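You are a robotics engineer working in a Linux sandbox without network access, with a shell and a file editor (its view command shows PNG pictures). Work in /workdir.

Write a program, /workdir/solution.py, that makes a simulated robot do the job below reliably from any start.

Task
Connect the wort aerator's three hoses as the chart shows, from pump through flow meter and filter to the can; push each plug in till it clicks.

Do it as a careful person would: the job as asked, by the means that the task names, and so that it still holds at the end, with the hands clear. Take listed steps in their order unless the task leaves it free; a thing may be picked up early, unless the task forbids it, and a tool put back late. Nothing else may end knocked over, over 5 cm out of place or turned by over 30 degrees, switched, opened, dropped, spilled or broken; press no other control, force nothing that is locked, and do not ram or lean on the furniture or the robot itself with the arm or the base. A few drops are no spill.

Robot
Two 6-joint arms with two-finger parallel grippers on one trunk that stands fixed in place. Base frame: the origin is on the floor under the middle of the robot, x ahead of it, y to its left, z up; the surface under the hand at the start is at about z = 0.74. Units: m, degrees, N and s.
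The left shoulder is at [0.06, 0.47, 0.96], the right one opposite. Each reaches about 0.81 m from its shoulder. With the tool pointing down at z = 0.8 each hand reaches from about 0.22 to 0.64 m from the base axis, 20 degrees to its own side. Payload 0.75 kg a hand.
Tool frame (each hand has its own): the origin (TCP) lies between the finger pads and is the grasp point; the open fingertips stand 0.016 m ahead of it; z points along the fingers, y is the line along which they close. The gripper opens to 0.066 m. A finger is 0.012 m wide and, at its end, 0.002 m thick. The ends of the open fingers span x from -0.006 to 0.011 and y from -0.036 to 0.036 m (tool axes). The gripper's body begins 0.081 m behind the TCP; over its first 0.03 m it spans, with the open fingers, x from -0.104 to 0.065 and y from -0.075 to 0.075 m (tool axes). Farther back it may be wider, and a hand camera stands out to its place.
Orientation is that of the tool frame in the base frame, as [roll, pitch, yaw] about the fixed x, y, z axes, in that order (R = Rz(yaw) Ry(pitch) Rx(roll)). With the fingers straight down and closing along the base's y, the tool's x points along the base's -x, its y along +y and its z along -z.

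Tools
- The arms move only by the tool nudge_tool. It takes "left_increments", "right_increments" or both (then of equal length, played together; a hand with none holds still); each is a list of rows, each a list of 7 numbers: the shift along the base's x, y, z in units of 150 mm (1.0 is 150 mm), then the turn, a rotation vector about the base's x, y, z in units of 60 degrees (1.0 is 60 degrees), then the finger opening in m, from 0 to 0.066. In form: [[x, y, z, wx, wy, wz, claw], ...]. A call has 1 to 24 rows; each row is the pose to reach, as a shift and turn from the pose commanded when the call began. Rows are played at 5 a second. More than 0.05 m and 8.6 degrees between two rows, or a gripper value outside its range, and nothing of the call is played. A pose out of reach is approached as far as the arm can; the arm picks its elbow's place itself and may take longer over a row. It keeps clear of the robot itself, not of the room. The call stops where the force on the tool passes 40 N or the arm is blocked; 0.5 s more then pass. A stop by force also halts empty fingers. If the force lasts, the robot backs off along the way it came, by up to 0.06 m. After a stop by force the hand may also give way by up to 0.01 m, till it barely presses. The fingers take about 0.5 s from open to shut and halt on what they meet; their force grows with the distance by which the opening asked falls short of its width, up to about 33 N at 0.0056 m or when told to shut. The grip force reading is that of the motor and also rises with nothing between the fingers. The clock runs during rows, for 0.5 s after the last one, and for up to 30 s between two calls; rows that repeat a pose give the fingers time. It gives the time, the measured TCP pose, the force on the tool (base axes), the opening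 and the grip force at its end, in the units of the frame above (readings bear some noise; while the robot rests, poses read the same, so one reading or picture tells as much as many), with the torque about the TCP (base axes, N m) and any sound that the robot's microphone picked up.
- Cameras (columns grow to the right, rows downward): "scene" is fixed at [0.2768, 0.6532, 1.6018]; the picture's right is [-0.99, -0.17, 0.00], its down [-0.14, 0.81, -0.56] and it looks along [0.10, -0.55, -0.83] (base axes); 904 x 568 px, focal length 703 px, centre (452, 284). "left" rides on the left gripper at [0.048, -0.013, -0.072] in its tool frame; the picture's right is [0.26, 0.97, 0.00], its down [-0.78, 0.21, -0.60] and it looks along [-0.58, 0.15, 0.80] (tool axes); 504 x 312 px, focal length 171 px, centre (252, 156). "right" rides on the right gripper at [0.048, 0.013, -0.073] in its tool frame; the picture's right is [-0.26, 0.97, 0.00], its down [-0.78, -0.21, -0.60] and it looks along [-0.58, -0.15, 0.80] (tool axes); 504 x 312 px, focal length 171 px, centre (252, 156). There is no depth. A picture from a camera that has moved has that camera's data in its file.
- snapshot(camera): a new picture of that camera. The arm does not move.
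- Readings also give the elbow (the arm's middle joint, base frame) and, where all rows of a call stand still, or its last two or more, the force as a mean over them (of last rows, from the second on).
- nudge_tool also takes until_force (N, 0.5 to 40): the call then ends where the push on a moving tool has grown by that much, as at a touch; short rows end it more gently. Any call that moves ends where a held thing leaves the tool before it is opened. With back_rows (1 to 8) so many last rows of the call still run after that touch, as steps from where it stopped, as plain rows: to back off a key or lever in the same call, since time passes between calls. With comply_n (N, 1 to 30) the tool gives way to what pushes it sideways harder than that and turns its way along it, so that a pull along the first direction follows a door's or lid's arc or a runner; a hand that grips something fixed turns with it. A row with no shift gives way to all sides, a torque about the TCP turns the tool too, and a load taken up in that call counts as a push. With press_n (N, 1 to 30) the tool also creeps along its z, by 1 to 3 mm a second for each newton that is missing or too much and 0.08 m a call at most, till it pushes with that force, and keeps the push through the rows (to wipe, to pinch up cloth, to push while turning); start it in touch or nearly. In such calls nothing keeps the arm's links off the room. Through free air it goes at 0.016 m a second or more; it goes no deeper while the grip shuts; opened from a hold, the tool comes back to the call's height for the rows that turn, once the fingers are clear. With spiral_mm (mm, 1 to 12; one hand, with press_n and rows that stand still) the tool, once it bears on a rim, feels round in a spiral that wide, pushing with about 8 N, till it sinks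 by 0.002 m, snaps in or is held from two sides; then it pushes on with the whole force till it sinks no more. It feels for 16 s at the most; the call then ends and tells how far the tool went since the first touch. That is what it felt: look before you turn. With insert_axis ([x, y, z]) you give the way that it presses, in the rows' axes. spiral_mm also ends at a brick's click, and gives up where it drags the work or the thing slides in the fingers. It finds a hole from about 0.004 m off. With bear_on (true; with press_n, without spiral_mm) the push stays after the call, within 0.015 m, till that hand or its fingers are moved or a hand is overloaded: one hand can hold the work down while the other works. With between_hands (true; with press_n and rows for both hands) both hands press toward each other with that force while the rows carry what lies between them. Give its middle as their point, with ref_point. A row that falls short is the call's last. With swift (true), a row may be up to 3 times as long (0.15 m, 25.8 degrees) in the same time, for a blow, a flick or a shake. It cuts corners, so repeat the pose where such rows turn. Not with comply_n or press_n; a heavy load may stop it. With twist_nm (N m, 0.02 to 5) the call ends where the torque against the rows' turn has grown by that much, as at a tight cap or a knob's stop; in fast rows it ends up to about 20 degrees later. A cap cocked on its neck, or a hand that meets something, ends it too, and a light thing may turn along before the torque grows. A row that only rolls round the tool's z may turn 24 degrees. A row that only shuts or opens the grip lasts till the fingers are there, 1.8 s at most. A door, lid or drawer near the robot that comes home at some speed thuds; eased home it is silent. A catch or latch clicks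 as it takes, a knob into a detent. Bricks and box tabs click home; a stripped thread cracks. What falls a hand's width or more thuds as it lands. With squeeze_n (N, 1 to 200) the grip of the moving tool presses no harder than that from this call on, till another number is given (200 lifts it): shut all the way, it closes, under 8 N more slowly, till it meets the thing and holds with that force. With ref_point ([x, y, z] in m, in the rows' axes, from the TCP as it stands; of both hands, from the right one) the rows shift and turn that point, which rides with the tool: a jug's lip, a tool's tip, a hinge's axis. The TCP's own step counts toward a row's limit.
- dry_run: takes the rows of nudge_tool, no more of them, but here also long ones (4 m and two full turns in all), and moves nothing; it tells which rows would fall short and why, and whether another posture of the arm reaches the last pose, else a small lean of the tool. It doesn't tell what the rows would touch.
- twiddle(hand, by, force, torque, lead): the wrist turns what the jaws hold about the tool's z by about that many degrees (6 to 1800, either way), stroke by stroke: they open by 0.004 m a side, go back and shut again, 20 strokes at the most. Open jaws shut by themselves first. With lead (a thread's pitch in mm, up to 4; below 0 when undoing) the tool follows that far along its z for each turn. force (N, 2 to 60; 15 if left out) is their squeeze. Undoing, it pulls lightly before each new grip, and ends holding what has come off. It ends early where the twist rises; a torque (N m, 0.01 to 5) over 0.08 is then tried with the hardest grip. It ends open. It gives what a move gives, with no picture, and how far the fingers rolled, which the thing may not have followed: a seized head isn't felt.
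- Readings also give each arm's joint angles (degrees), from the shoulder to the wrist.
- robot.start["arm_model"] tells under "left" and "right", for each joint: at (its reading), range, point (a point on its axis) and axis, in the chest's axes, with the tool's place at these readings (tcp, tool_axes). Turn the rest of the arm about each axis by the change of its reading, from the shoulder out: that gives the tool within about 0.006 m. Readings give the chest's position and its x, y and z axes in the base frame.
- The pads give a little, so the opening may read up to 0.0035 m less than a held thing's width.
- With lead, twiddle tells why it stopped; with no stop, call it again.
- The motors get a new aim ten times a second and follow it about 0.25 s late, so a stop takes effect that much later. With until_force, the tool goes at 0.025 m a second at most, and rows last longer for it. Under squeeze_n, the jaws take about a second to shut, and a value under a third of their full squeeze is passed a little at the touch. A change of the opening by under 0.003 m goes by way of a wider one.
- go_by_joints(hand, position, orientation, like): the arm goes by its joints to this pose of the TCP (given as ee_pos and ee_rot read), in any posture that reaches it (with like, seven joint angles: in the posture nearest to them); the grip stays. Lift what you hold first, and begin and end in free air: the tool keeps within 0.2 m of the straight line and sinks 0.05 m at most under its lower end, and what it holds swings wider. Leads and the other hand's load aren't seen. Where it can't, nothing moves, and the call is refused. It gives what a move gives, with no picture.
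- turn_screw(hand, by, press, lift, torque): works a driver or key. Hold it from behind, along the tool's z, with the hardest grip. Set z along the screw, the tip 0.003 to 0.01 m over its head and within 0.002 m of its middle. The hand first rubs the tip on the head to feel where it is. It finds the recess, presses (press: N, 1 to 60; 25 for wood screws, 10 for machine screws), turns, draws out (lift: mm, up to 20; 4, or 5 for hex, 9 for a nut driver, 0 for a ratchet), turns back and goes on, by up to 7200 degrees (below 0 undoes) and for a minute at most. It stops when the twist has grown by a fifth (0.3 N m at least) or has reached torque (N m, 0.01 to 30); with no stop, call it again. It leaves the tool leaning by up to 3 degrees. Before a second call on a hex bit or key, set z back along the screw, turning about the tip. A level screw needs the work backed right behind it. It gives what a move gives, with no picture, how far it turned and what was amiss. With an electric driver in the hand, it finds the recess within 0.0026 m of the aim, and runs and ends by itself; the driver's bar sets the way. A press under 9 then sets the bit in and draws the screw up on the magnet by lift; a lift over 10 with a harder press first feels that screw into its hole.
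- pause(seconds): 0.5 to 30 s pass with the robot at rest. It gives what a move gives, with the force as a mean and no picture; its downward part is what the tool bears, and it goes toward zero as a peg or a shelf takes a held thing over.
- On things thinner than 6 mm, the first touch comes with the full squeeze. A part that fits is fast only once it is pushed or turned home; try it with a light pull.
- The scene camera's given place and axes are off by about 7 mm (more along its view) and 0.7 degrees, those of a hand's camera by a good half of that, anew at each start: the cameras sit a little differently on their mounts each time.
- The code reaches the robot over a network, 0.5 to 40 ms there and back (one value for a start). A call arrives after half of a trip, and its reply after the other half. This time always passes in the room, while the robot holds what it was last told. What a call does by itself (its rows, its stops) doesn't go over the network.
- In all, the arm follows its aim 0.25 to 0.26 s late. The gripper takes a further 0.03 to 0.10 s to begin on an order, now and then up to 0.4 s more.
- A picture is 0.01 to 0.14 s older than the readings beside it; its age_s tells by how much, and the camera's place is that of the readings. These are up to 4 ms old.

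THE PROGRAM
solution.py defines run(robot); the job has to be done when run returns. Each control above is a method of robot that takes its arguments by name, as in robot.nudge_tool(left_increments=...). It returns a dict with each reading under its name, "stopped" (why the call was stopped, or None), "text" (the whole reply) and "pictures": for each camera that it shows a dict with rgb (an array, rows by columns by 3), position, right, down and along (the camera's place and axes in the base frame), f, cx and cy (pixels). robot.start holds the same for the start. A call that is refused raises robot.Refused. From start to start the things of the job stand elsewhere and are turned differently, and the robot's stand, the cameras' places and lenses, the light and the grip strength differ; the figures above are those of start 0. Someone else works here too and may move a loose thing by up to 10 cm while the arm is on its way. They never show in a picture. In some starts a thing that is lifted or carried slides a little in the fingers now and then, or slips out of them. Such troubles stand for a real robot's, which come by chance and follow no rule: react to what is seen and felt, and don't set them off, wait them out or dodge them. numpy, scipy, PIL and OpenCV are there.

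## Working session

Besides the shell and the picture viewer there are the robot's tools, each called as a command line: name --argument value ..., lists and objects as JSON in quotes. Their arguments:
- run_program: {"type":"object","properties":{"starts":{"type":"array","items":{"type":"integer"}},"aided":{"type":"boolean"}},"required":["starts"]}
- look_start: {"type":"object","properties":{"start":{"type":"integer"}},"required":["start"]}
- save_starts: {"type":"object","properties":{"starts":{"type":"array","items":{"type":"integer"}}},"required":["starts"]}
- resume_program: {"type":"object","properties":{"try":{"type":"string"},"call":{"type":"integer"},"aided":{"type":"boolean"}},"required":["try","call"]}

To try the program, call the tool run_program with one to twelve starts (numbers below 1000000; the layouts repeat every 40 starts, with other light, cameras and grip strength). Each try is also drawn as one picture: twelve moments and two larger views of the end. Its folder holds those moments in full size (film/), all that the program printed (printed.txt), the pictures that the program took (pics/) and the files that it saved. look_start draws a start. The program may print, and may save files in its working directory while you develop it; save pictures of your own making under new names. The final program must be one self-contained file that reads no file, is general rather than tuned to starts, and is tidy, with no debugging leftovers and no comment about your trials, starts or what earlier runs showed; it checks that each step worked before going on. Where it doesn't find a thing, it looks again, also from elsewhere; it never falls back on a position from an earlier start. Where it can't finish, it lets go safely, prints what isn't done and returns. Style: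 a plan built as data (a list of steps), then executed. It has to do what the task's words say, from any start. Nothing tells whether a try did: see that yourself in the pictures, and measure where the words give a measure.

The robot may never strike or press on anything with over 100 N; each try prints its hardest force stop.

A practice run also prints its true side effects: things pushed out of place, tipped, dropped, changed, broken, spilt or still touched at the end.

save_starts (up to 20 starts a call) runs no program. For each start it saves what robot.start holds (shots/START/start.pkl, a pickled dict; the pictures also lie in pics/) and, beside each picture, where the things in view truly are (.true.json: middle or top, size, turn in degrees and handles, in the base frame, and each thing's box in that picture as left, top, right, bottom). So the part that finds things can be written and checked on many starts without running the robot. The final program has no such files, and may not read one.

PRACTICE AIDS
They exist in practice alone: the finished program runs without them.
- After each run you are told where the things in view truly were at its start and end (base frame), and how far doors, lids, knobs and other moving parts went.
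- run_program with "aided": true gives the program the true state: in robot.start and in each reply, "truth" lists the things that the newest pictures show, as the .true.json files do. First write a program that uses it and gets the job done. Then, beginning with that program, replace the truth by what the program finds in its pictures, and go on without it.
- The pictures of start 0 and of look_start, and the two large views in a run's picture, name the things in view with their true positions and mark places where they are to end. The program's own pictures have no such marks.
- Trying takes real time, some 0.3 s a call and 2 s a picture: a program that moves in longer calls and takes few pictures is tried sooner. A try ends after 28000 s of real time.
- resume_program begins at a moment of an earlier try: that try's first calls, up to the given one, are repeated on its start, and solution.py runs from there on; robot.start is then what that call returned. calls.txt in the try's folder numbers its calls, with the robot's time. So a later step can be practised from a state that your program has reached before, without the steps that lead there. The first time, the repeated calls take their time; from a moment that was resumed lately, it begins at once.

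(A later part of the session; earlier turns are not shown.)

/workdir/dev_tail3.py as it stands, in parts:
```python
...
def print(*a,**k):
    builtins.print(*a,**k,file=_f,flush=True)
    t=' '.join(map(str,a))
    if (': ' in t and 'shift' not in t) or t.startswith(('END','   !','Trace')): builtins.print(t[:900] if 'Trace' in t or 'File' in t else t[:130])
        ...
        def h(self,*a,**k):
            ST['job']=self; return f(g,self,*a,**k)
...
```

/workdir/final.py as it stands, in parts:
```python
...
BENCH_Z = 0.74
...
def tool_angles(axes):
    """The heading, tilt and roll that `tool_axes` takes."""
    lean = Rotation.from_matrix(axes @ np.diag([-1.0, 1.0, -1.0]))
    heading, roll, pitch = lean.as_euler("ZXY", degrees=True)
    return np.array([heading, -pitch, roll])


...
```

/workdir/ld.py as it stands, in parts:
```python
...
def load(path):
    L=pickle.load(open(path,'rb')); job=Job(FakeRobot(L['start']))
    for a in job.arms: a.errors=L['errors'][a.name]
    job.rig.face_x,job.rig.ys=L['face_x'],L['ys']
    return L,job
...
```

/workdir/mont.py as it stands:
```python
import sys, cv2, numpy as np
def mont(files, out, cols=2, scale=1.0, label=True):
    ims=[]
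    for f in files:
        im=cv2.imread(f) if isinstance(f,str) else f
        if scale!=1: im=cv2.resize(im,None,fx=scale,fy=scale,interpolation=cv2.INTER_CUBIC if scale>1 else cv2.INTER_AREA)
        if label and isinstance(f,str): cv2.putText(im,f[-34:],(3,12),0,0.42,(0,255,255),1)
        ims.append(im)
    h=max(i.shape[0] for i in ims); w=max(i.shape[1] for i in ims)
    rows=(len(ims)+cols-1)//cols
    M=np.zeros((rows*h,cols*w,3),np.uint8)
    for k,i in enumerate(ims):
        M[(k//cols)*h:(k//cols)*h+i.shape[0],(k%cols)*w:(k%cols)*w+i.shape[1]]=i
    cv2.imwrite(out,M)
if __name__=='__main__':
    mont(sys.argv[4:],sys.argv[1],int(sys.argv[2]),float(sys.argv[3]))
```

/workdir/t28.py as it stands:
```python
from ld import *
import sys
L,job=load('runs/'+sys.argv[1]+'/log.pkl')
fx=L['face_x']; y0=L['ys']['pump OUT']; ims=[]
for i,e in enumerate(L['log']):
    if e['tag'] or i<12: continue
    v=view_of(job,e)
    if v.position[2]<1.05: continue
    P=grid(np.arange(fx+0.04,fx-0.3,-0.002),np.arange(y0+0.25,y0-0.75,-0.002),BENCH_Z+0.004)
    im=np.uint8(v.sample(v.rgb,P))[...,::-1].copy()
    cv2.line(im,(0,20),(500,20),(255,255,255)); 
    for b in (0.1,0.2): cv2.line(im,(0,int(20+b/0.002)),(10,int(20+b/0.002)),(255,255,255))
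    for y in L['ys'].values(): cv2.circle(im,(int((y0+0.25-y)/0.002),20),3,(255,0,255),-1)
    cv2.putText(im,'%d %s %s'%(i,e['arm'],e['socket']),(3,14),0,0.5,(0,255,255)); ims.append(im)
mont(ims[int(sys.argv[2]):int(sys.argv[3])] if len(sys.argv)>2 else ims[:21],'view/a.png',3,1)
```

View /workdir/view/a.png

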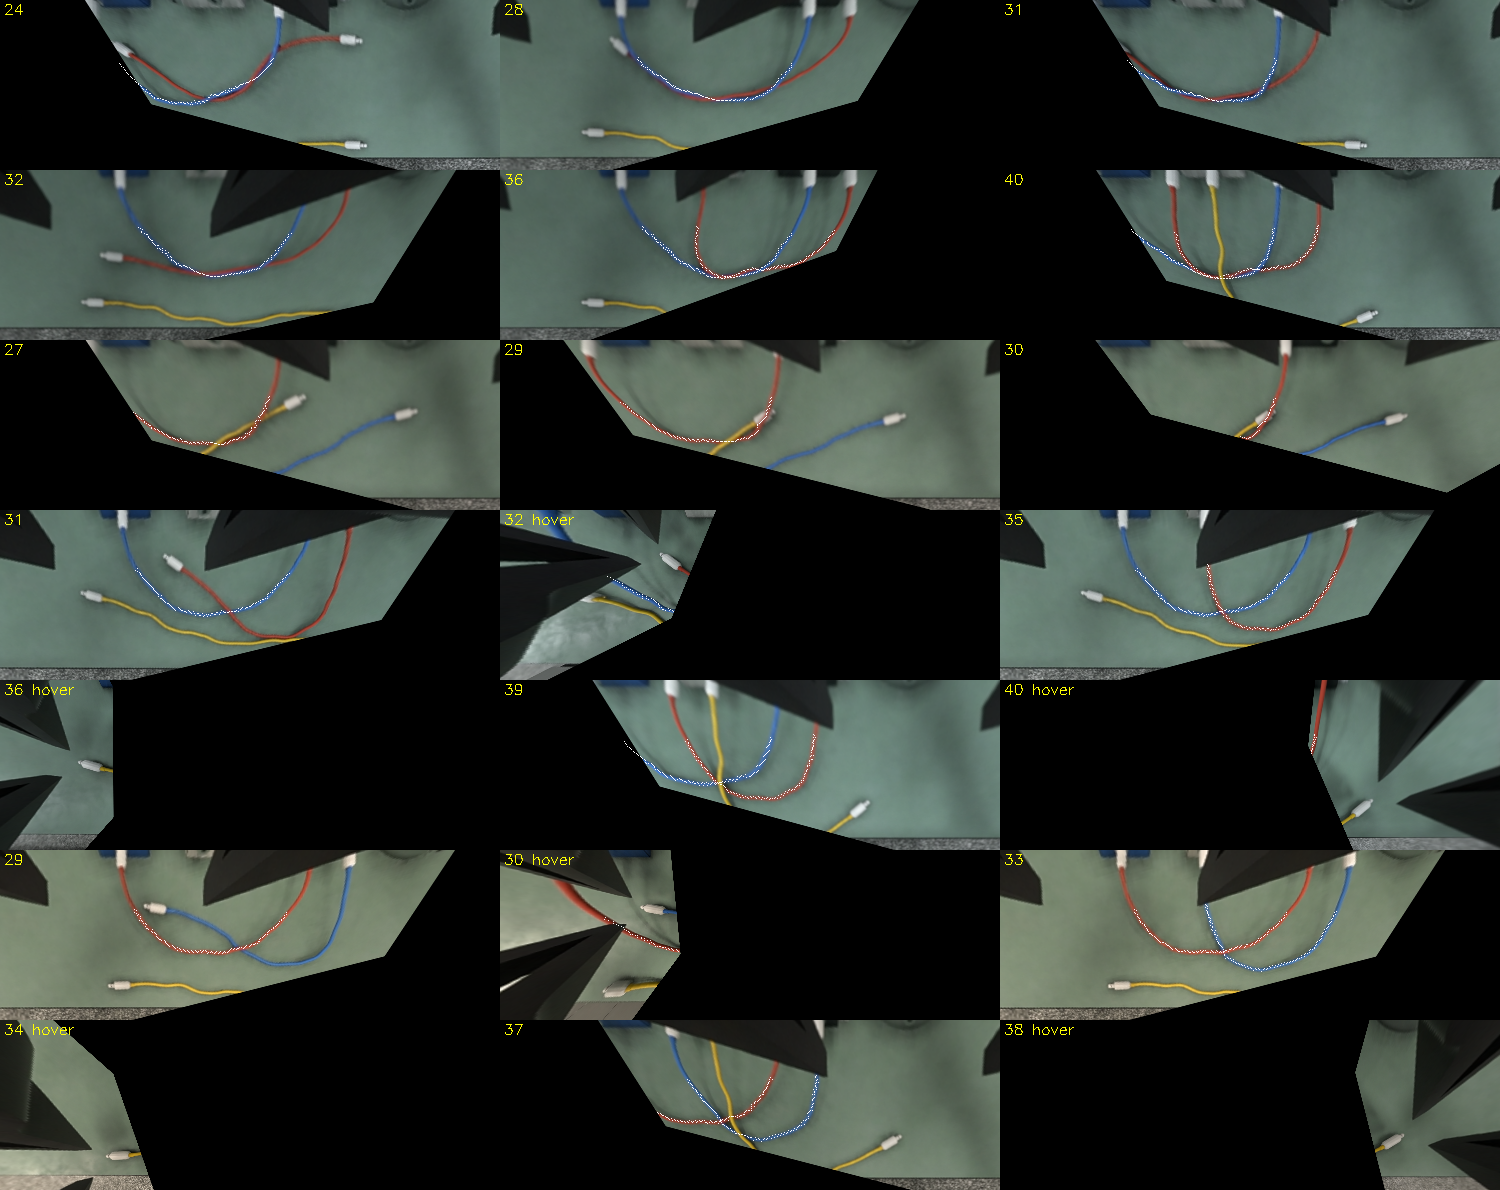

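run_program --starts '[83,203,139,140,141,142,143,144,145,146,147,148]'

```text
start 83: the program ran to its end; ended at 711 s after 416 calls; force stops 0; side effects: none; picture: runs/048_start83/film.png
truly, at the start (base frame, m): yellow hose middle [0.317, 0.121, 0.744]; hose plug middle [0.34, 0.382, 0.748], turned 177.0 degrees; hose plug middle [0.316, -0.141, 0.748], turned -2.0 degrees; red hose middle [0.486, 0.093, 0.746]; hose plug middle [0.513, 0.347, 0.748], turned 173.0 degrees; hose plug middle [0.52, -0.161, 0.748], turned 2.0 degrees; blue hose middle [0.502, -0.033, 0.744]; hose plug middle [0.561, 0.221, 0.748], turned 175.0 degrees; hose plug middle [0.471, -0.291, 0.748], turned -6.0 degrees
truly, at the end (base frame, m): yellow hose middle [0.449, -0.064, 0.766]; hose plug middle [0.556, 0.105, 0.79], turned 84.0 degrees; hose plug middle [0.557, -0.24, 0.79], turned -92.0 degrees; red hose middle [0.443, 0.062, 0.76]; hose plug middle [0.556, 0.175, 0.79], turned 41.0 degrees; hose plug middle [0.556, -0.08, 0.79], turned 91.0 degrees; blue hose middle [0.446, 0.147, 0.765]; hose plug middle [0.554, 0.319, 0.79], turned 92.0 degrees; hose plug middle [0.556, -0.01, 0.79], turned 91.0 degrees
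  held:  [-5.  -0.3  2.7] pitch 1.0
  brush: t=274 filter IN
plug into filter IN: the left fingers shut on 7.0 mm
  brush: t=468 filter IN
END t=711 6 snaps 6 pics 63 cpu 64

start 203: the program ran to its end; ended at 617 s after 363 calls; force stops 1, the hardest at 40 N; side effects: none; picture: runs/048_start203/film.png
truly, at the start (base frame, m): yellow hose middle [0.317, 0.121, 0.744]; hose plug middle [0.34, 0.382, 0.748], turned 177.0 degrees; hose plug middle [0.316, -0.141, 0.748], turned -2.0 degrees; red hose middle [0.486, 0.093, 0.746]; hose plug middle [0.513, 0.347, 0.748], turned 173.0 degrees; hose plug middle [0.52, -0.161, 0.748], turned 2.0 degrees; blue hose middle [0.502, -0.033, 0.744]; hose plug middle [0.561, 0.221, 0.748], turned 175.0 degrees; hose plug middle [0.471, -0.291, 0.748], turned -6.0 degrees
truly, at the end (base frame, m): yellow hose middle [0.447, -0.066, 0.771]; hose plug middle [0.556, 0.105, 0.79], turned 82.0 degrees; hose plug middle [0.556, -0.24, 0.79], turned -86.0 degrees; red hose middle [0.433, 0.047, 0.761]; hose plug middle [0.556, 0.175, 0.79], turned 90.0 degrees; hose plug middle [0.556, -0.08, 0.79], turned 90.0 degrees; blue hose middle [0.448, 0.164, 0.771]; hose plug middle [0.556, 0.32, 0.79], turned 90.0 degrees; hose plug middle [0.556, -0.01, 0.79], turned 90.0 degrees
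  held:  [-1.6  0.6  5.1] pitch 2.2
  brush: t=269 filter IN
   ! 367.6 left None stopped in row 2 (left hand): force at 40 N o42
plug into filter IN: the left arm stopped: stopped in row 2 (left hand): the force on the tool passed its limit at 40 N (the readi
  push_on: t=559 pump OUT 1.3
END t=617 6 snaps 6 pics 55 cpu 54

start 139: the program ran to its end; ended at 420 s after 255 calls; force stops 0; side effects: none; picture: runs/048_start139/film.png
truly, at the start (base frame, m): yellow hose middle [0.428, 0.081, 0.744]; hose plug middle [0.394, 0.338, 0.748], turned 175.0 degrees; hose plug middle [0.483, -0.17, 0.748], turned -1.0 degrees; red hose middle [0.345, 0.002, 0.746]; hose plug middle [0.437, 0.241, 0.748], turned 172.0 degrees; hose plug middle [0.343, -0.248, 0.748], turned 17.0 degrees; blue hose middle [0.421, -0.067, 0.746]; hose plug middle [0.449, 0.192, 0.748], turned -3.0 degrees; hose plug middle [0.418, -0.328, 0.748], turned -4.0 degrees
truly, at the end (base frame, m): yellow hose middle [0.466, 0.02, 0.769]; hose plug middle [0.556, 0.22, 0.79], turned 90.0 degrees; hose plug middle [0.556, -0.11, 0.79], turned 141.0 degrees; red hose middle [0.47, -0.132, 0.773]; hose plug middle [0.556, 0.005, 0.789], turned 76.0 degrees; hose plug middle [0.556, -0.34, 0.79], turned -168.0 degrees; blue hose middle [0.442, -0.085, 0.761]; hose plug middle [0.556, 0.075, 0.789], turned -79.0 degrees; hose plug middle [0.556, -0.18, 0.79], turned 101.0 degrees
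END t=420 6 snaps 6 pics 46 cpu 38

start 140: the program ran to its end; ended at 432 s after 272 calls; force stops 0; side effects: none; picture: runs/048_start140/film.png
truly, at the start (base frame, m): yellow hose middle [0.32, 0.139, 0.744]; hose plug middle [0.323, 0.401, 0.748], turned -179.0 degrees; hose plug middle [0.339, -0.122, 0.748], turned 3.0 degrees; red hose middle [0.413, 0.131, 0.744]; hose plug middle [0.37, 0.389, 0.748], turned -169.0 degrees; hose plug middle [0.478, -0.123, 0.748], turned 13.0 degrees; blue hose middle [0.381, 0.052, 0.744]; hose plug middle [0.354, 0.312, 0.748], turned -172.0 degrees; hose plug middle [0.431, -0.205, 0.748], turned 9.0 degrees
truly, at the end (base frame, m): yellow hose middle [0.397, -0.065, 0.767]; hose plug middle [0.505, 0.105, 0.79], turned -88.0 degrees; hose plug middle [0.505, -0.24, 0.79], turned -92.0 degrees; red hose middle [0.396, 0.155, 0.763]; hose plug middle [0.506, 0.32, 0.79], turned 91.0 degrees; hose plug middle [0.506, -0.01, 0.79], turned 93.0 degrees; blue hose middle [0.382, 0.047, 0.762]; hose plug middle [0.506, 0.175, 0.79], turned -92.0 degrees; hose plug middle [0.506, -0.08, 0.79], turned 93.0 degrees
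END t=432 6 snaps 6 pics 48 cpu 36

start 141: the program ran to its end; ended at 392 s after 236 calls; force stops 0; side effects: none; picture: runs/048_start141/film.png
truly, at the start (base frame, m): yellow hose middle [0.451, 0.154, 0.744]; hose plug middle [0.441, 0.416, 0.748], turned -176.0 degrees; hose plug middle [0.484, -0.106, 0.748], turned 6.0 degrees; red hose middle [0.325, 0.06, 0.744]; hose plug middle [0.316, 0.321, 0.748], turned -176.0 degrees; hose plug middle [0.356, -0.2, 0.748], turned 5.0 degrees; blue hose middle [0.436, -0.012, 0.745]; hose plug middle [0.507, 0.239, 0.748], turned 171.0 degrees; hose plug middle [0.385, -0.268, 0.748], turned -14.0 degrees
truly, at the end (base frame, m): yellow hose middle [0.43, 0.047, 0.762]; hose plug middle [0.555, 0.175, 0.79], turned -78.0 degrees; hose plug middle [0.555, -0.08, 0.79], turned 90.0 degrees; red hose middle [0.448, -0.066, 0.769]; hose plug middle [0.556, 0.105, 0.79], turned 86.0 degrees; hose plug middle [0.556, -0.24, 0.79], turned -17.0 degrees; blue hose middle [0.446, 0.156, 0.762]; hose plug middle [0.556, 0.32, 0.79], turned 88.0 degrees; hose plug middle [0.556, -0.01, 0.79], turned -105.0 degrees
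END t=392 6 snaps 6 pics 44 cpu 33

start 142: the program ran to its end; ended at 392 s after 236 calls; force stops 0; side effects: none; picture: runs/048_start142/film.png
truly, at the start (base frame, m): yellow hose middle [0.295, 0.086, 0.744]; hose plug middle [0.321, 0.347, 0.748], turned 176.0 degrees; hose plug middle [0.291, -0.175, 0.748], turned -2.0 degrees; red hose middle [0.474, 0.023, 0.744]; hose plug middle [0.485, 0.284, 0.748], turned 179.0 degrees; hose plug middle [0.486, -0.239, 0.748], turned 1.0 degrees; blue hose middle [0.38, 0.059, 0.744]; hose plug middle [0.36, 0.32, 0.748], turned -174.0 degrees; hose plug middle [0.423, -0.199, 0.748], turned 7.0 degrees
truly, at the end (base frame, m): yellow hose middle [0.398, -0.116, 0.768]; hose plug middle [0.506, 0.055, 0.79], turned 81.0 degrees; hose plug middle [0.506, -0.29, 0.79], turned -89.0 degrees; red hose middle [0.396, 0.106, 0.762]; hose plug middle [0.506, 0.27, 0.79], turned 87.0 degrees; hose plug middle [0.506, -0.06, 0.79], turned -145.0 degrees; blue hose middle [0.382, -0.003, 0.762]; hose plug middle [0.506, 0.125, 0.79], turned -89.0 degrees; hose plug middle [0.506, -0.13, 0.79], turned 94.0 degrees
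END t=392 6 snaps 6 pics 44 cpu 32

start 143: the program ran to its end; ended at 408 s after 245 calls; force stops 0; side effects: none; picture: runs/048_start143/film.png
truly, at the start (base frame, m): yellow hose middle [0.313, 0.227, 0.744]; hose plug middle [0.339, 0.488, 0.748], turned 11.0 degrees; hose plug middle [0.317, -0.035, 0.748], turned -177.0 degrees; red hose middle [0.521, 0.171, 0.744]; hose plug middle [0.543, 0.431, 0.748], turned 177.0 degrees; hose plug middle [0.522, -0.091, 0.748], turned -1.0 degrees; blue hose middle [0.34, 0.102, 0.744]; hose plug middle [0.38, 0.359, 0.748], turned 165.0 degrees; hose plug middle [0.348, -0.159, 0.748], turned 1.0 degrees
truly, at the end (base frame, m): yellow hose middle [0.448, -0.016, 0.767]; hose plug middle [0.556, 0.155, 0.79], turned -86.0 degrees; hose plug middle [0.556, -0.19, 0.79], turned -92.0 degrees; red hose middle [0.446, 0.206, 0.762]; hose plug middle [0.556, 0.37, 0.79], turned 89.0 degrees; hose plug middle [0.556, 0.04, 0.79], turned 120.0 degrees; blue hose middle [0.432, 0.096, 0.762]; hose plug middle [0.556, 0.225, 0.79], turned -88.0 degrees; hose plug middle [0.556, -0.03, 0.79], turned 111.0 degrees
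END t=408 6 snaps 6 pics 47 cpu 33

start 144: the program ran to its end; ended at 431 s after 253 calls; force stops 0; side effects: none; picture: runs/048_start144/film.png
truly, at the start (base frame, m): yellow hose middle [0.413, 0.146, 0.744]; hose plug middle [0.483, 0.399, 0.748], turned 169.0 degrees; hose plug middle [0.367, -0.112, 0.748], turned -4.0 degrees; red hose middle [0.523, -0.039, 0.744]; hose plug middle [0.524, 0.223, 0.748], turned -178.0 degrees; hose plug middle [0.544, -0.3, 0.748], turned 3.0 degrees; blue hose middle [0.382, 0.081, 0.746]; hose plug middle [0.358, 0.33, 0.748], turned 173.0 degrees; hose plug middle [0.469, -0.158, 0.748], turned 6.0 degrees
truly, at the end (base frame, m): yellow hose middle [0.431, 0.047, 0.764]; hose plug middle [0.556, 0.175, 0.79], turned -88.0 degrees; hose plug middle [0.556, -0.08, 0.79], turned 96.0 degrees; red hose middle [0.446, 0.156, 0.762]; hose plug middle [0.556, 0.32, 0.79], turned 88.0 degrees; hose plug middle [0.556, -0.01, 0.79], turned -92.0 degrees; blue hose middle [0.45, -0.065, 0.763]; hose plug middle [0.556, 0.105, 0.79], turned 81.0 degrees; hose plug middle [0.556, -0.24, 0.79], turned -84.0 degrees
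END t=431 6 snaps 6 pics 46 cpu 37

start 145: the program ran to its end; ended at 455 s after 274 calls; force stops 0; side effects: none; picture: runs/048_start145/film.png
truly, at the start (base frame, m): yellow hose middle [0.346, 0.011, 0.744]; hose plug middle [0.333, 0.273, 0.748], turned -175.0 degrees; hose plug middle [0.383, -0.248, 0.748], turned 6.0 degrees; red hose middle [0.499, 0.091, 0.744]; hose plug middle [0.516, 0.352, 0.748], turned 178.0 degrees; hose plug middle [0.505, -0.171, 0.748], turned 0.0 degrees; blue hose middle [0.46, 0.112, 0.744]; hose plug middle [0.47, 0.373, 0.748], turned 180.0 degrees; hose plug middle [0.473, -0.15, 0.748], turned 1.0 degrees
truly, at the end (base frame, m): yellow hose middle [0.448, -0.066, 0.768]; hose plug middle [0.556, 0.105, 0.79], turned -32.0 degrees; hose plug middle [0.556, -0.24, 0.79], turned -89.0 degrees; red hose middle [0.446, 0.154, 0.762]; hose plug middle [0.556, 0.32, 0.79], turned 89.0 degrees; hose plug middle [0.556, -0.01, 0.79], turned 95.0 degrees; blue hose middle [0.432, 0.047, 0.762]; hose plug middle [0.556, 0.175, 0.79], turned -87.0 degrees; hose plug middle [0.556, -0.08, 0.79], turned 91.0 degrees
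  push_on: t=394 pump OUT 0.6
END t=455 6 snaps 6 pics 47 cpu 35

start 146: the program ran to its end; ended at 435 s after 256 calls; force stops 0; side effects: none; picture: runs/048_start146/film.png
truly, at the start (base frame, m): yellow hose middle [0.307, -0.046, 0.744]; hose plug middle [0.322, 0.215, 0.748], turned 178.0 degrees; hose plug middle [0.315, -0.308, 0.748], turned 0.0 degrees; red hose middle [0.473, -0.019, 0.744]; hose plug middle [0.435, 0.239, 0.748], turned -170.0 degrees; hose plug middle [0.535, -0.273, 0.748], turned 12.0 degrees; blue hose middle [0.465, 0.008, 0.746]; hose plug middle [0.531, 0.259, 0.748], turned 175.0 degrees; hose plug middle [0.448, -0.247, 0.748], turned 10.0 degrees
truly, at the end (base frame, m): yellow hose middle [0.447, -0.166, 0.767]; hose plug middle [0.556, 0.005, 0.789], turned -84.0 degrees; hose plug middle [0.556, -0.34, 0.79], turned 97.0 degrees; red hose middle [0.446, 0.054, 0.762]; hose plug middle [0.555, 0.22, 0.79], turned 65.0 degrees; hose plug middle [0.556, -0.11, 0.79], turned -92.0 degrees; blue hose middle [0.432, -0.053, 0.762]; hose plug middle [0.556, 0.075, 0.79], turned 82.0 degrees; hose plug middle [0.556, -0.18, 0.79], turned 93.0 degrees
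END t=435 6 snaps 6 pics 46 cpu 36

start 147: the program ran to its end; ended at 376 s after 232 calls; force stops 0; side effects: none; picture: runs/048_start147/film.png
truly, at the start (base frame, m): yellow hose middle [0.356, 0.075, 0.744]; hose plug middle [0.421, 0.329, 0.748], turned 167.0 degrees; hose plug middle [0.314, -0.183, 0.748], turned -11.0 degrees; red hose middle [0.45, -0.08, 0.744]; hose plug middle [0.461, 0.182, 0.748], turned 180.0 degrees; hose plug middle [0.463, -0.341, 0.748], turned 1.0 degrees; blue hose middle [0.299, 0.005, 0.744]; hose plug middle [0.352, 0.261, 0.748], turned 170.0 degrees; hose plug middle [0.27, -0.255, 0.748], turned -9.0 degrees
truly, at the end (base frame, m): yellow hose middle [0.381, -0.002, 0.763]; hose plug middle [0.506, 0.125, 0.79], turned -90.0 degrees; hose plug middle [0.506, -0.13, 0.79], turned 89.0 degrees; red hose middle [0.396, 0.105, 0.763]; hose plug middle [0.506, 0.27, 0.79], turned 90.0 degrees; hose plug middle [0.506, -0.06, 0.79], turned -93.0 degrees; blue hose middle [0.398, -0.116, 0.768]; hose plug middle [0.506, 0.055, 0.79], turned 82.0 degrees; hose plug middle [0.506, -0.29, 0.79], turned -146.0 degrees
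END t=376 6 snaps 6 pics 44 cpu 31

start 148: the program ran to its end; ended at 432 s after 262 calls; force stops 0; side effects: none; picture: runs/048_start148/film.png
truly, at the start (base frame, m): yellow hose middle [0.427, 0.125, 0.745]; hose plug middle [0.396, 0.383, 0.748], turned 9.0 degrees; hose plug middle [0.485, -0.129, 0.748], turned -172.0 degrees; red hose middle [0.415, 0.03, 0.747]; hose plug middle [0.469, 0.273, 0.75], turned -64.0 degrees; hose plug middle [0.477, -0.213, 0.748], turned -152.0 degrees; blue hose middle [0.469, -0.025, 0.744]; hose plug middle [0.451, 0.234, 0.748], turned -167.0 degrees; hose plug middle [0.508, -0.283, 0.748], turned 7.0 degrees; hose chart middle [0.764, 0.061, 0.898], turned -80.0 degrees
truly, at the end (base frame, m): yellow hose middle [0.397, 0.004, 0.773]; hose plug middle [0.506, 0.125, 0.79], turned 89.0 degrees; hose plug middle [0.506, -0.13, 0.79], turned 92.0 degrees; red hose middle [0.416, -0.088, 0.782]; hose plug middle [0.506, 0.055, 0.79], turned 88.0 degrees; hose plug middle [0.506, -0.29, 0.79], turned 94.0 degrees; blue hose middle [0.394, 0.095, 0.769]; hose plug middle [0.506, 0.27, 0.79], turned -63.0 degrees; hose plug middle [0.506, -0.06, 0.79], turned -99.0 degrees
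  held:  [ 5.8 -0.3 -4.5] pitch 1.1
END t=432 6 snaps 6 pics 47 cpu 41
```

```bash
cd /workdir && for s in 83 203; do cut -c1-170 runs/048_start$s/dev.txt | grep -vE "gentle|zs|  held|press" | sed -n '/^filter IN/,$p' | head -48; echo; done; python - <<'E'
from ld import *
L,job=load('runs/048_start203/log.pkl'); o=np.array([L['face_x'],L['ys']['pump OUT'],BENCH_Z])
np.set_printoptions(precision=1)
for c in L['calls']:
    if 352<c['t']<376: print('%.1f'%c['t'],c['arm'],1000*(c['pose'][0]-o),tool_angles(c['pose'][1]),c['F'],'w %.1f'%(1000*c['w']),c['stopped'] and c['stopped'][:50])
E
python t28.py 048_start203 6 15; cp view/a.png view/b.png;  python t28.py 048_start83 6 21
```

```text
filter IN red t=253
  shift: t=274 filter IN [-57.8  11.3] h49 True
  brush: t=274 filter IN
  take t=296 left r8 [-60.1   8.7] h19 t28 r12 o42 off [0.3 2.8 1.5] w 14.8 F 31
  set down [-80.7  59.7] h19
  shift: t=314 filter IN [-95.6  34.5] h73 True
  take t=334 left r8 [-94.1  39.3] h103 t-15 r0 o42 off [ 2.4  0.3 -0.7] w 7.0 F 33
plug into filter IN: the left fingers shut on 7.0 mm
  shift: t=354 filter IN [-93.3  28.1] h79 True
  take t=376 left r3 [-113.7  -69.3] h68 t10 r0 o24 off [ 2.  -2.1  1.6] w 5.0 F 33
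  set down [ -96.3 -140.9] h65
  shift: t=394 filter IN [-42.4 -13.9] h43 True
  take t=412 left r3 [-70.6 -42.2] h49 t10 r0 o24 off [-1.   1.6 -0.5] w 3.5 F 33
  set down [ -94.7 -116.3] h56
  shift: t=430 filter IN [-52.5 -13.6] h47 True
  take t=450 left r3 [-79.7 -43. ] h49 t10 r0 o24 off [-2.7  2.3  0.2] w 4.4 F 33
  set down [ -95.3 -135.9] h53
  shift: t=468 filter IN [-65.6  -2.7] h53 True
  brush: t=468 filter IN
  take t=487 left r8 [-67.8  -5.5] h53 t28 r0 o30 off [ 2.1 -0.4  1.2] w 14.8 F 32
  set down [-67.8 -60.5] h53
  shift: t=505 filter IN [-47.7 -13.5] h50 True
  take t=525 left r3 [-84.3 -61. ] h51 t10 r0 o24 off [-0.3  2.1 -0.4] w 4.0 F 33
  set down [-106.6 -152.4] h51
  take t=553 left r8 [-38.1 -37.9] h39 t32 r0 o30 off [ 2.2 -0.8  1. ] w 14.9 F 33
  gap -0.4
filter OUT yellow t=577
  take t=598 left r8 [-225.2   58.7] h88 t32 r0 o30 off [ 2.  -0.7  1.7] w 14.5 F 33
  gap -0.7
can AIR yellow t=623
  take t=647 right r8 [-250.9 -480. ] h-68 t32 r0 o30 off [1.2 1.  2. ] w 14.5 F 33
  gap -0.0
pump OUT blue t=672
  gap 1.6
meter IN blue t=679
  gap 0.3
meter OUT red t=688
  gap 0.7
filter IN red t=689
  gap -0.4
filter OUT yellow t=698
  gap -0.4
can AIR yellow t=700
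  gap 0.3
All six plugs are home.
END t=711 6 snaps 6 pics 63 cpu 64

filter IN red t=255
  shift: t=269 filter IN [-53.7  12.5] h49 True
  brush: t=269 filter IN
  take t=292 left r8 [-56.    9.9] h19 t28 r12 o42 off [3.4 0.7 4.2] w 14.9 F 19
  set down [-76.6  60.9] h19
  shift: t=311 filter IN [-97.3  27.2] h70 True
  take t=331 left r8 [-95.5  31.9] h70 t-15 r0 o23 off [-1.4  2.1 -0.2] w 14.8 F 21
  set down [ -68.7 -100.3] h75
  shift: t=352 filter IN [ -4.6 -21.5] h58 True
   ! 367.6 left None stopped in row 2 (left hand): force at 40 N o42
  take t=368 left r8 [ -6.5 -24.5] h88 t28 r-24 o42 off [ 0.3 -2.6  7.5] w 44.4 F 0
plug into filter IN: the left arm stopped: stopped in row 2 (left hand): the force on the tool passed its limit at 40 N (the readings are from after the stop); the comman
  shift: t=382 filter IN [ -4.1 -21.4] h58 True
  take t=401 left r3 [-25.6 -55.2] h56 t10 r0 o24 off [1.1 0.2 0. ] w 3.9 F 22
  set down [-95.9 -95.7] h48
  take t=433 left r8 [-69.7 -67.2] h45 t32 r0 o30 off [-2.4  1.4  1.4] w 14.7 F 21
  gap -1.0
filter OUT yellow t=457
  take t=480 left r8 [-225.1   59.5] h88 t32 r0 o30 off [1.3 0.7 1.8] w 14.9 F 21
  gap -0.7
can AIR yellow t=505
  take t=526 right r8 [-253.8 -482. ] h-68 t32 r0 o30 off [ 1.2  1.  -0.7] w 14.7 F 21
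  gap -0.7
pump OUT blue t=552
  gap 1.3
  push_on: t=559 pump OUT 1.3
  gap -1.0
meter IN blue t=584
  gap -0.7
meter OUT red t=593
  gap -0.7
filter IN red t=594
  gap -0.7
filter OUT yellow t=603
  gap -0.7
can AIR yellow t=605
  gap -0.7
All six plugs are home.
END t=617 6 snaps 6 pics 55 cpu 54

357.3 right [-340.9 -702.4  295.8] [0.2 0.2 0.8] [2.8, 3.2, 1.7] w 65.7 None
362.6 left [-36.3 -29.4 107.2] [ 87.7  29.1 -23.5] [-4.6, 3.1, 2.2] w 41.8 None
363.9 left [-38.6 -28.3  66.1] [ 87.6  29.2 -23.4] [1.2, -1.8, 2.4] w 41.8 None
365.2 left [-21.8 -29.4  41.7] [ 88.2  28.1 -24. ] [-5.8, 4.1, 3.1] w 41.8 None
366.5 left [-14.2 -30.7  28.1] [ 86.8  29.  -23.4] [-20.0, 7.8, 18.0] w 43.1 None
367.6 left [-12.1 -32.4  28.6] [ 85.6  29.8 -23. ] [0.7, -2.3, 5.4] w 44.4 stopped in row 2 (left hand): the force on the too
369.2 left [-21.  -34.5  56.4] [ 86.4  28.4 -22.9] [9.5, -6.6, -5.3] w 41.7 None
370.1 left [-29.1 -37.3  97.8] [ 86.5  28.2 -23.1] [8.3, -5.1, -4.4] w 41.7 None
371.6 left [-30.5 -37.3  97.3] [ 86.2  28.4 -23. ] [9.0, -4.8, -4.3] w 65.5 None
```

View /workdir/view/b.png

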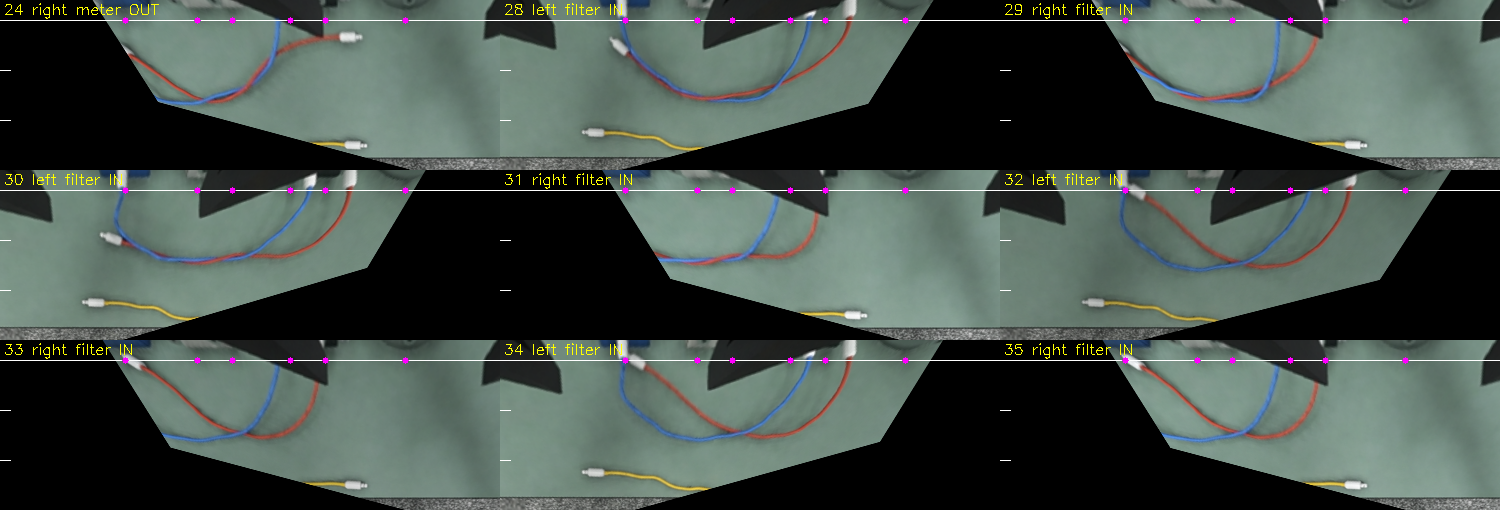

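View /workdir/view/a.png

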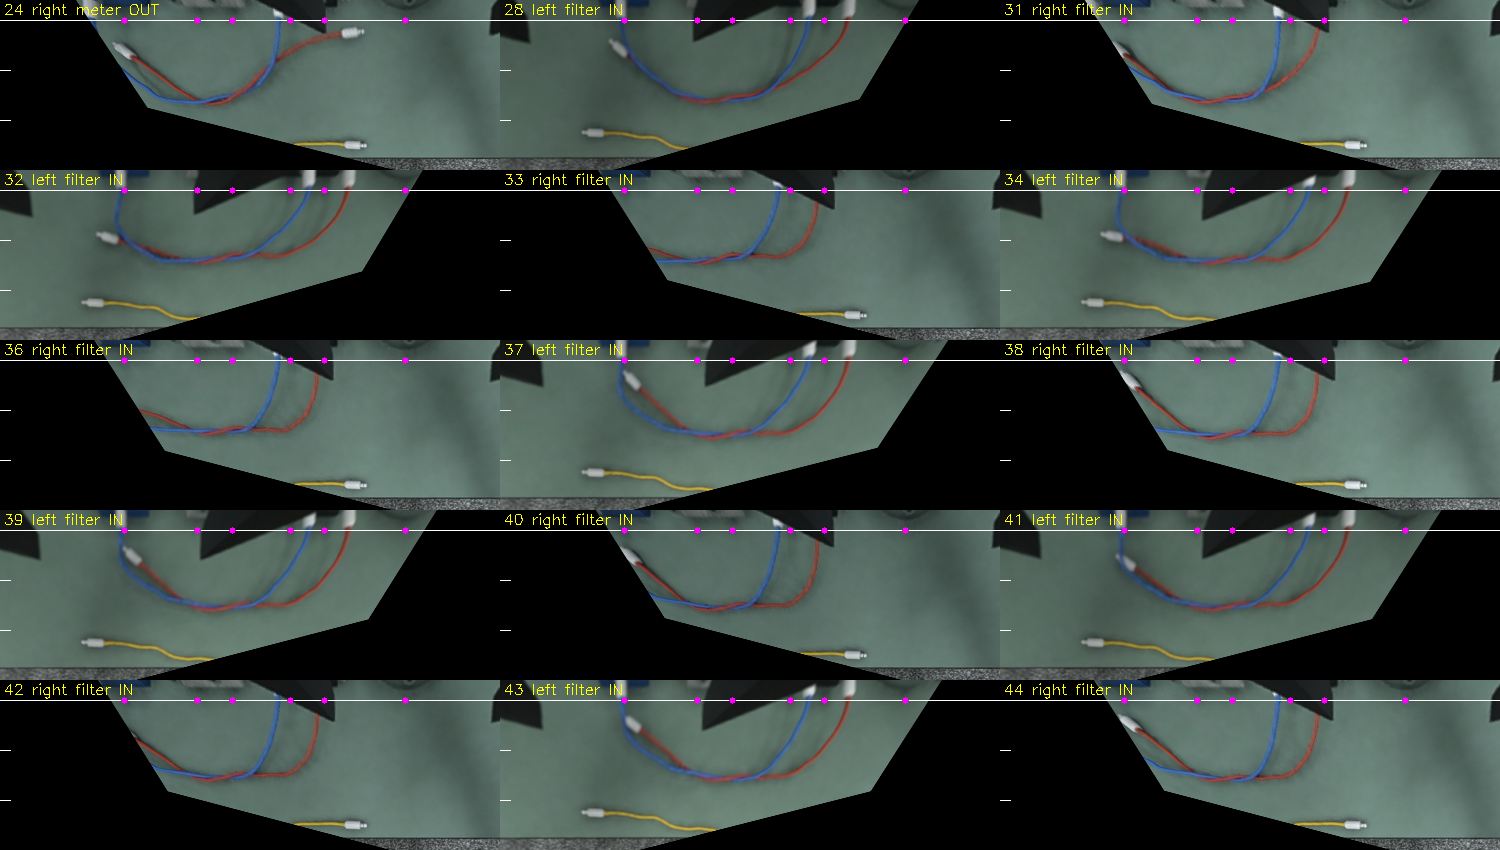

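```bash
cd /workdir && cat > t34.py <<'E'
import glob,re,numpy as np,sys
G=[];M=[]
num=lambda s:np.array(s.split(),float)
for p in sorted(glob.glob('runs/04[4-9]_start*/dev.txt')+glob.glob('runs/05*_start*/dev.txt')):
    g={};s=None;L=open(p).read().split('\n');last=None
    for l in L:
        m=re.match(r'(\w+ [A-Z]+) (red|blue|yellow) t=',l)
        if m: s=m[1]; last=None
        m=re.match(r'  gap (\S+)',l)
        if m: g.setdefault(s,[]).append(float(m[1]))
        m=re.match(r'  shift: t=\d+ \w+ \w+ \[(.*?)\] h(\S+)',l); t=re.match(r'  take t=\d+ \w+ r(\d) \[(.*?)\] h(\S+)',l)
        if (m or t) and last is not None:
            M.append((p[5:-8],s,*last,num(m[1] if m else t[2]),bool(m))); last=None
        if m: plug=num(m[1])
        if t: tk=(int(t[1]),num(t[2]),float(t[3]))
        m=re.match(r'  set down \[(.*?)\] h(\S+)',l)
        if m:
            a=np.radians(float(m[2])-tk[2]); d=plug-tk[1]; R=np.array([[np.cos(a),-np.sin(a)],[np.sin(a),np.cos(a)]])
            last=(tk[0],plug,num(m[1])+R@d,np.linalg.norm(d))
    G+=[(p[5:-8],k,v) for k,v in g.items()]
f=np.array([v[0] for *_,v in G]); print('first',np.percentile(f,[1,5,50,95,99,100]))
d=np.array([v[1]-v[0] for *_,v in G if len(v)>1]); print('second-first',np.percentile(d,[1,5,50,95,99,100]))
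print([x for x in G if max(x[2])>1.0])
if len(sys.argv)>1:
  for r,s,rad,a,b,d,c,again in M:
    if s in('meter IN','filter IN','can AIR') and d<110: print(r,s,rad,a.round(),'->',b.round(),'err',(c-b).round(),'AGAIN'*again)
  e=[np.linalg.norm(c-b) for r,s,rad,a,b,d,c,again in M if s not in('meter IN','filter IN','can AIR') and d<110]; print('loose',len(e),np.percentile(e,[50,75,90]))
print('shifts',len(M),'again',sum(m[-1] for m in M))
E
python t34.py 1
```

```text
first [-1.326 -1.    -0.1    1.3    2.     3.3  ]
second-first [-0.762 -0.6    0.     0.6    1.3    2.6  ]
[('044_start108', 'can AIR', [1.3, 1.3]), ('044_start153', 'can AIR', [1.7, 1.7]), ('044_start33', 'meter IN', [2.0, 1.3]), ('044_start33', 'meter OUT', [1.6, 1.6]), ('044_start33', 'can AIR', [3.3, 3.3]), ('044_start76', 'can AIR', [1.9, 2.0]), ('044_start91', 'pump OUT', [1.3, 1.3]), ('045_start123', 'meter IN', [1.3]), ('045_start124', 'filter OUT', [2.0, -0.4, -0.7]), ('045_start125', 'meter OUT', [1.3, 0.6]), ('045_start126', 'meter IN', [1.6, 1.3]), ('045_start128', 'meter IN', [1.3, 1.0]), ('045_start129', 'pump OUT', [1.3, 1.0]), ('045_start129', 'meter IN', [1.3, 1.0]), ('046_start123', 'pump OUT', [0.0, 1.3, 0.6]), ('046_start123', 'meter IN', [1.3, 1.0]), ('046_start126', 'can AIR', [1.6, 1.6]), ('046_start131', 'meter OUT', [2.0, 1.6]), ('046_start163', 'meter IN', [1.3, 1.0]), ('046_start171', 'can AIR', [1.3, 1.3]), ('047_start137', 'filter OUT', [1.3, 1.0]), ('047_start138', 'meter IN', [1.6, 1.3]), ('047_start83', 'pump OUT', [0.0, 2.6, -0.4]), ('048_start141', 'meter OUT', [1.3, 1.3]), ('048_start203', 'pump OUT', [-0.7, 1.3, -1.0]), ('048_start83', 'pump OUT', [1.3, 1.6]), ('048_start83', 'meter OUT', [1.6, 0.7])]
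044_start108 meter IN 3 [ -45. -389.] -> [ -70. -309.] err [-21.  -4.] 
044_start108 filter IN 8 [-161.  -73.] -> [ -90. -105.] err [-16.   7.] 
044_start153 filter IN 8 [-69.  27.] -> [ -71. -105.] err [-3. -4.] 
044_start33 filter IN 8 [-71.  24.] -> [-70. -65.] err [-4.  1.] 
044_start69 filter IN 3 [-75. -32.] -> [-70. -65.] err [-1. -0.] 
044_start71 filter IN 8 [-156.   25.] -> [-70. -65.] err [1. 4.] 
044_start71 can AIR 8 [-127. -398.] -> [-130. -480.] err [ 4. -2.] 
044_start75 meter IN 3 [  -9. -412.] -> [ -70. -250.] err [-5. -2.] 
044_start76 filter IN 3 [-92. -44.] -> [-69. -65.] err [10. -6.] 
044_start86 meter IN 3 [   6. -402.] -> [ -90. -370.] err [-3. -4.] AGAIN
044_start86 meter IN 8 [ -93. -374.] -> [-110. -330.] err [ 7. -2.] AGAIN
044_start86 filter IN 8 [-102.    6.] -> [-90. -85.] err [2. 1.] 
044_start86 can AIR 8 [-145. -410.] -> [-150. -480.] err [ 2. -2.] 
044_start91 meter IN 8 [-150. -460.] -> [-130. -330.] err [-1. -7.] 
045_start125 filter IN 8 [-247.  -32.] -> [-111. -105.] err [5. 5.] 
045_start125 can AIR 8 [-251. -428.] -> [-191. -480.] err [6. 2.] 
045_start126 meter IN 3 [   6. -402.] -> [ -90. -369.] err [-21. -34.] AGAIN
045_start126 meter IN 8 [-111. -403.] -> [-130. -350.] err [ 7. -6.] 
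045_start126 meter IN 3 [-128. -356.] -> [-167. -286.] err [6. 7.] AGAIN
045_start126 meter IN 3 [-161. -280.] -> [-110. -369.] err [-15. -15.] 
045_start126 meter IN 3 [-126. -384.] -> [-130. -289.] err [-12. -40.] 
045_start126 can AIR 3 [  -8. -343.] -> [-110. -479.] err [ -9. -24.] 
045_start128 filter IN 3 [-117.  -48.] -> [-90. -84.] err [-2.  2.] 
045_start129 can AIR 3 [-212. -414.] -> [-150. -480.] err [-4. -2.] 
045_start130 filter IN 3 [-100.  -27.] -> [-70. -65.] err [1. 6.] 
045_start131 meter IN 3 [-150. -458.] -> [-110. -370.] err [27.  1.] AGAIN
045_start131 meter IN 3 [ -83. -369.] -> [ -70. -250.] err [ 15. -45.] 
046_start123 meter IN 3 [-112. -333.] -> [ -70. -330.] err [-16. -16.] AGAIN
046_start123 meter IN 8 [ -86. -346.] -> [-150. -350.] err [-7. -1.] 
046_start123 filter IN 8 [-69.  11.] -> [-69.  66.] err [-14. -13.] 
046_start126 meter IN 3 [   5. -402.] -> [ -90. -370.] err [2. 0.] AGAIN
046_start126 meter IN 8 [ -88. -370.] -> [-110. -329.] err [ 1. -3.] 
046_start126 filter IN 8 [-101.    9.] -> [-91. -84.] err [ 1. -3.] 
046_start126 can AIR 8 [-144. -405.] -> [-150. -479.] err [ 7. -0.] 
046_start131 meter IN 8 [-149. -458.] -> [-130. -329.] err [-0. -0.] 
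046_start131 meter IN 3 [-132. -337.] -> [-150. -269.] err [-4. -4.] 
046_start163 filter IN 8 [-57.  17.] -> [ -70. -105.] err [59. 79.] 
046_start171 meter IN 8 [-151. -459.] -> [-130. -330.] err [-6. -1.] AGAIN
046_start171 meter IN 8 [-136. -331.] -> [-190. -330.] err [-1. -4.] 
047_start134 filter IN 3 [-115.  -42.] -> [-90. -85.] err [-11.   9.] 
047_start136 meter IN 8 [ -43. -422.] -> [-111. -371.] err [-1.  3.] 
047_start136 filter IN 8 [-60.  31.] -> [ -69. -105.] err [ 4. 10.] 
047_start138 filter IN 3 [-89.  -3.] -> [-69. -65.] err [-9.  3.] 
048_start139 filter IN 3 [-122.  -28.] -> [-91. -65.] err [ 19. -12.] 
048_start144 meter IN 8 [ -79. -422.] -> [ -70. -350.] err [-1. -2.] 
048_start145 meter IN 8 [ -69. -426.] -> [-150. -350.] err [-0. -3.] 
048_start146 filter IN 3 [-48.  13.] -> [-69. -65.] err [ 22. -14.] 
048_start203 filter IN 8 [-54.  12.] -> [-74.  64.] err [-23. -36.] AGAIN
048_start203 filter IN 8 [-97.  27.] -> [ -70. -105.] err [65. 84.] AGAIN
048_start203 filter IN 3 [ -4. -21.] -> [-70. -65.] err [ 0. -2.] 
048_start83 filter IN 8 [-58.  11.] -> [-78.  62.] err [-17. -28.] AGAIN
048_start83 filter IN 3 [-93.  28.] -> [-71. -45.] err [28. 31.] AGAIN
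048_start83 filter IN 3 [-42. -14.] -> [-70. -85.] err [18. 71.] AGAIN
048_start83 filter IN 3 [-52. -14.] -> [ -70. -105.] err [  5. 102.] AGAIN
048_start83 filter IN 8 [-66.  -3.] -> [-66. -58.] err [18. 44.] AGAIN
048_start83 filter IN 3 [-48. -14.] -> [ -70. -105.] err [32. 67.] 
loose 23 [ 4.3716902   6.91669982 12.37759794]
shifts 83 again 20
```

```bash
cd /workdir && grep -E "press|gap|held" runs/048_start83/dev.txt | cut -c1-180| head -6; grep -A3 push_on runs/04[4-8]_*/dev.txt | cut -c6-200 | sed 's/.dev.txt//'; ls runs/048_start83
```

```text
  held [-0.8  0.1 -0.3] pitch -0.9
  press t=144 True ['snap'] [-9.4  0.4 -0.1] [-5.3  0.6 -0.4] [-1.   0.9 -0.3] [-1.   0.7 -0.3]
  gap 1.3
  held [-2.6  0.   3.6] pitch 3.4
  press t=198 True ['snap'] [-9.4  1.7  0.2] [-6.1  1.4  0.2] [-3.4  1.  -0.1] [-0.2  0.9 -1.1] [ 2.   0.5 -1. ] [ 1.7  1.2 -1.4]
  gap -0.0
045_start124:  push_on: t=321 filter OUT 2.0
045_start124-  gentle w 15.3 F 6.3
045_start124-  press t=338 True ['snap'] [-1.6 -1.2 -0.4] [ 1.  -1.1 -0.6] [ 1.1 -0.9 -0.4]
045_start124-  gap -0.4

046_start123:  push_on: t=581 pump OUT 1.3
046_start123-  gentle w 15.0 F 7.3
046_start123-  press t=601 True [] [-1.3  1.8 -1.5] [-1.1  1.6 -1.5] [-1.   1.6 -1.6] [-1.   1.7 -1.6] [-0.8  1.7 -1.8] [-1.1  1.3 -1.7]
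046_start123-  gap 0.6

047_start83:  push_on: t=461 pump OUT 2.6
047_start83-  gentle w 15.1 F 8.3
047_start83-  press t=481 True [] [-0.2 -0.2 -0.3] [ 1.7  0.2 -0.4] [ 2.2  0.4 -0.8] [ 3.3  0.9 -0.9] [ 3.7  1.  -1. ] [ 4.   0.4 -1. ]
047_start83-  gap -0.4

048_start145:  push_on: t=394 pump OUT 0.6
048_start145-  gentle w 15.3 F 7.0
048_start145-  press t=417 True [] [0.9 0.6 0.9] [1.2 0.6 0.9] [1.3 0.6 0.7] [1.7 0.6 0.4] [1.9 0.7 0.3] [1.6 0.3 0.4]
048_start145-  gap 0.6

048_start203:  push_on: t=559 pump OUT 1.3
048_start203-  gentle w 15.4 F 6.8
048_start203-  press t=579 True [] [-1.9  1.1 -1.3] [-0.3  1.2 -1.3] [ 0.1  1.3 -1.6] [ 0.5  1.3 -1.9] [ 1.5  1.4 -1.9] [ 1.4  1.2 -1.8]
048_start203-  gap -1.0
calls.txt
dev.txt
film
film.png
log.pkl
pics
printed.txt
solution.py
```

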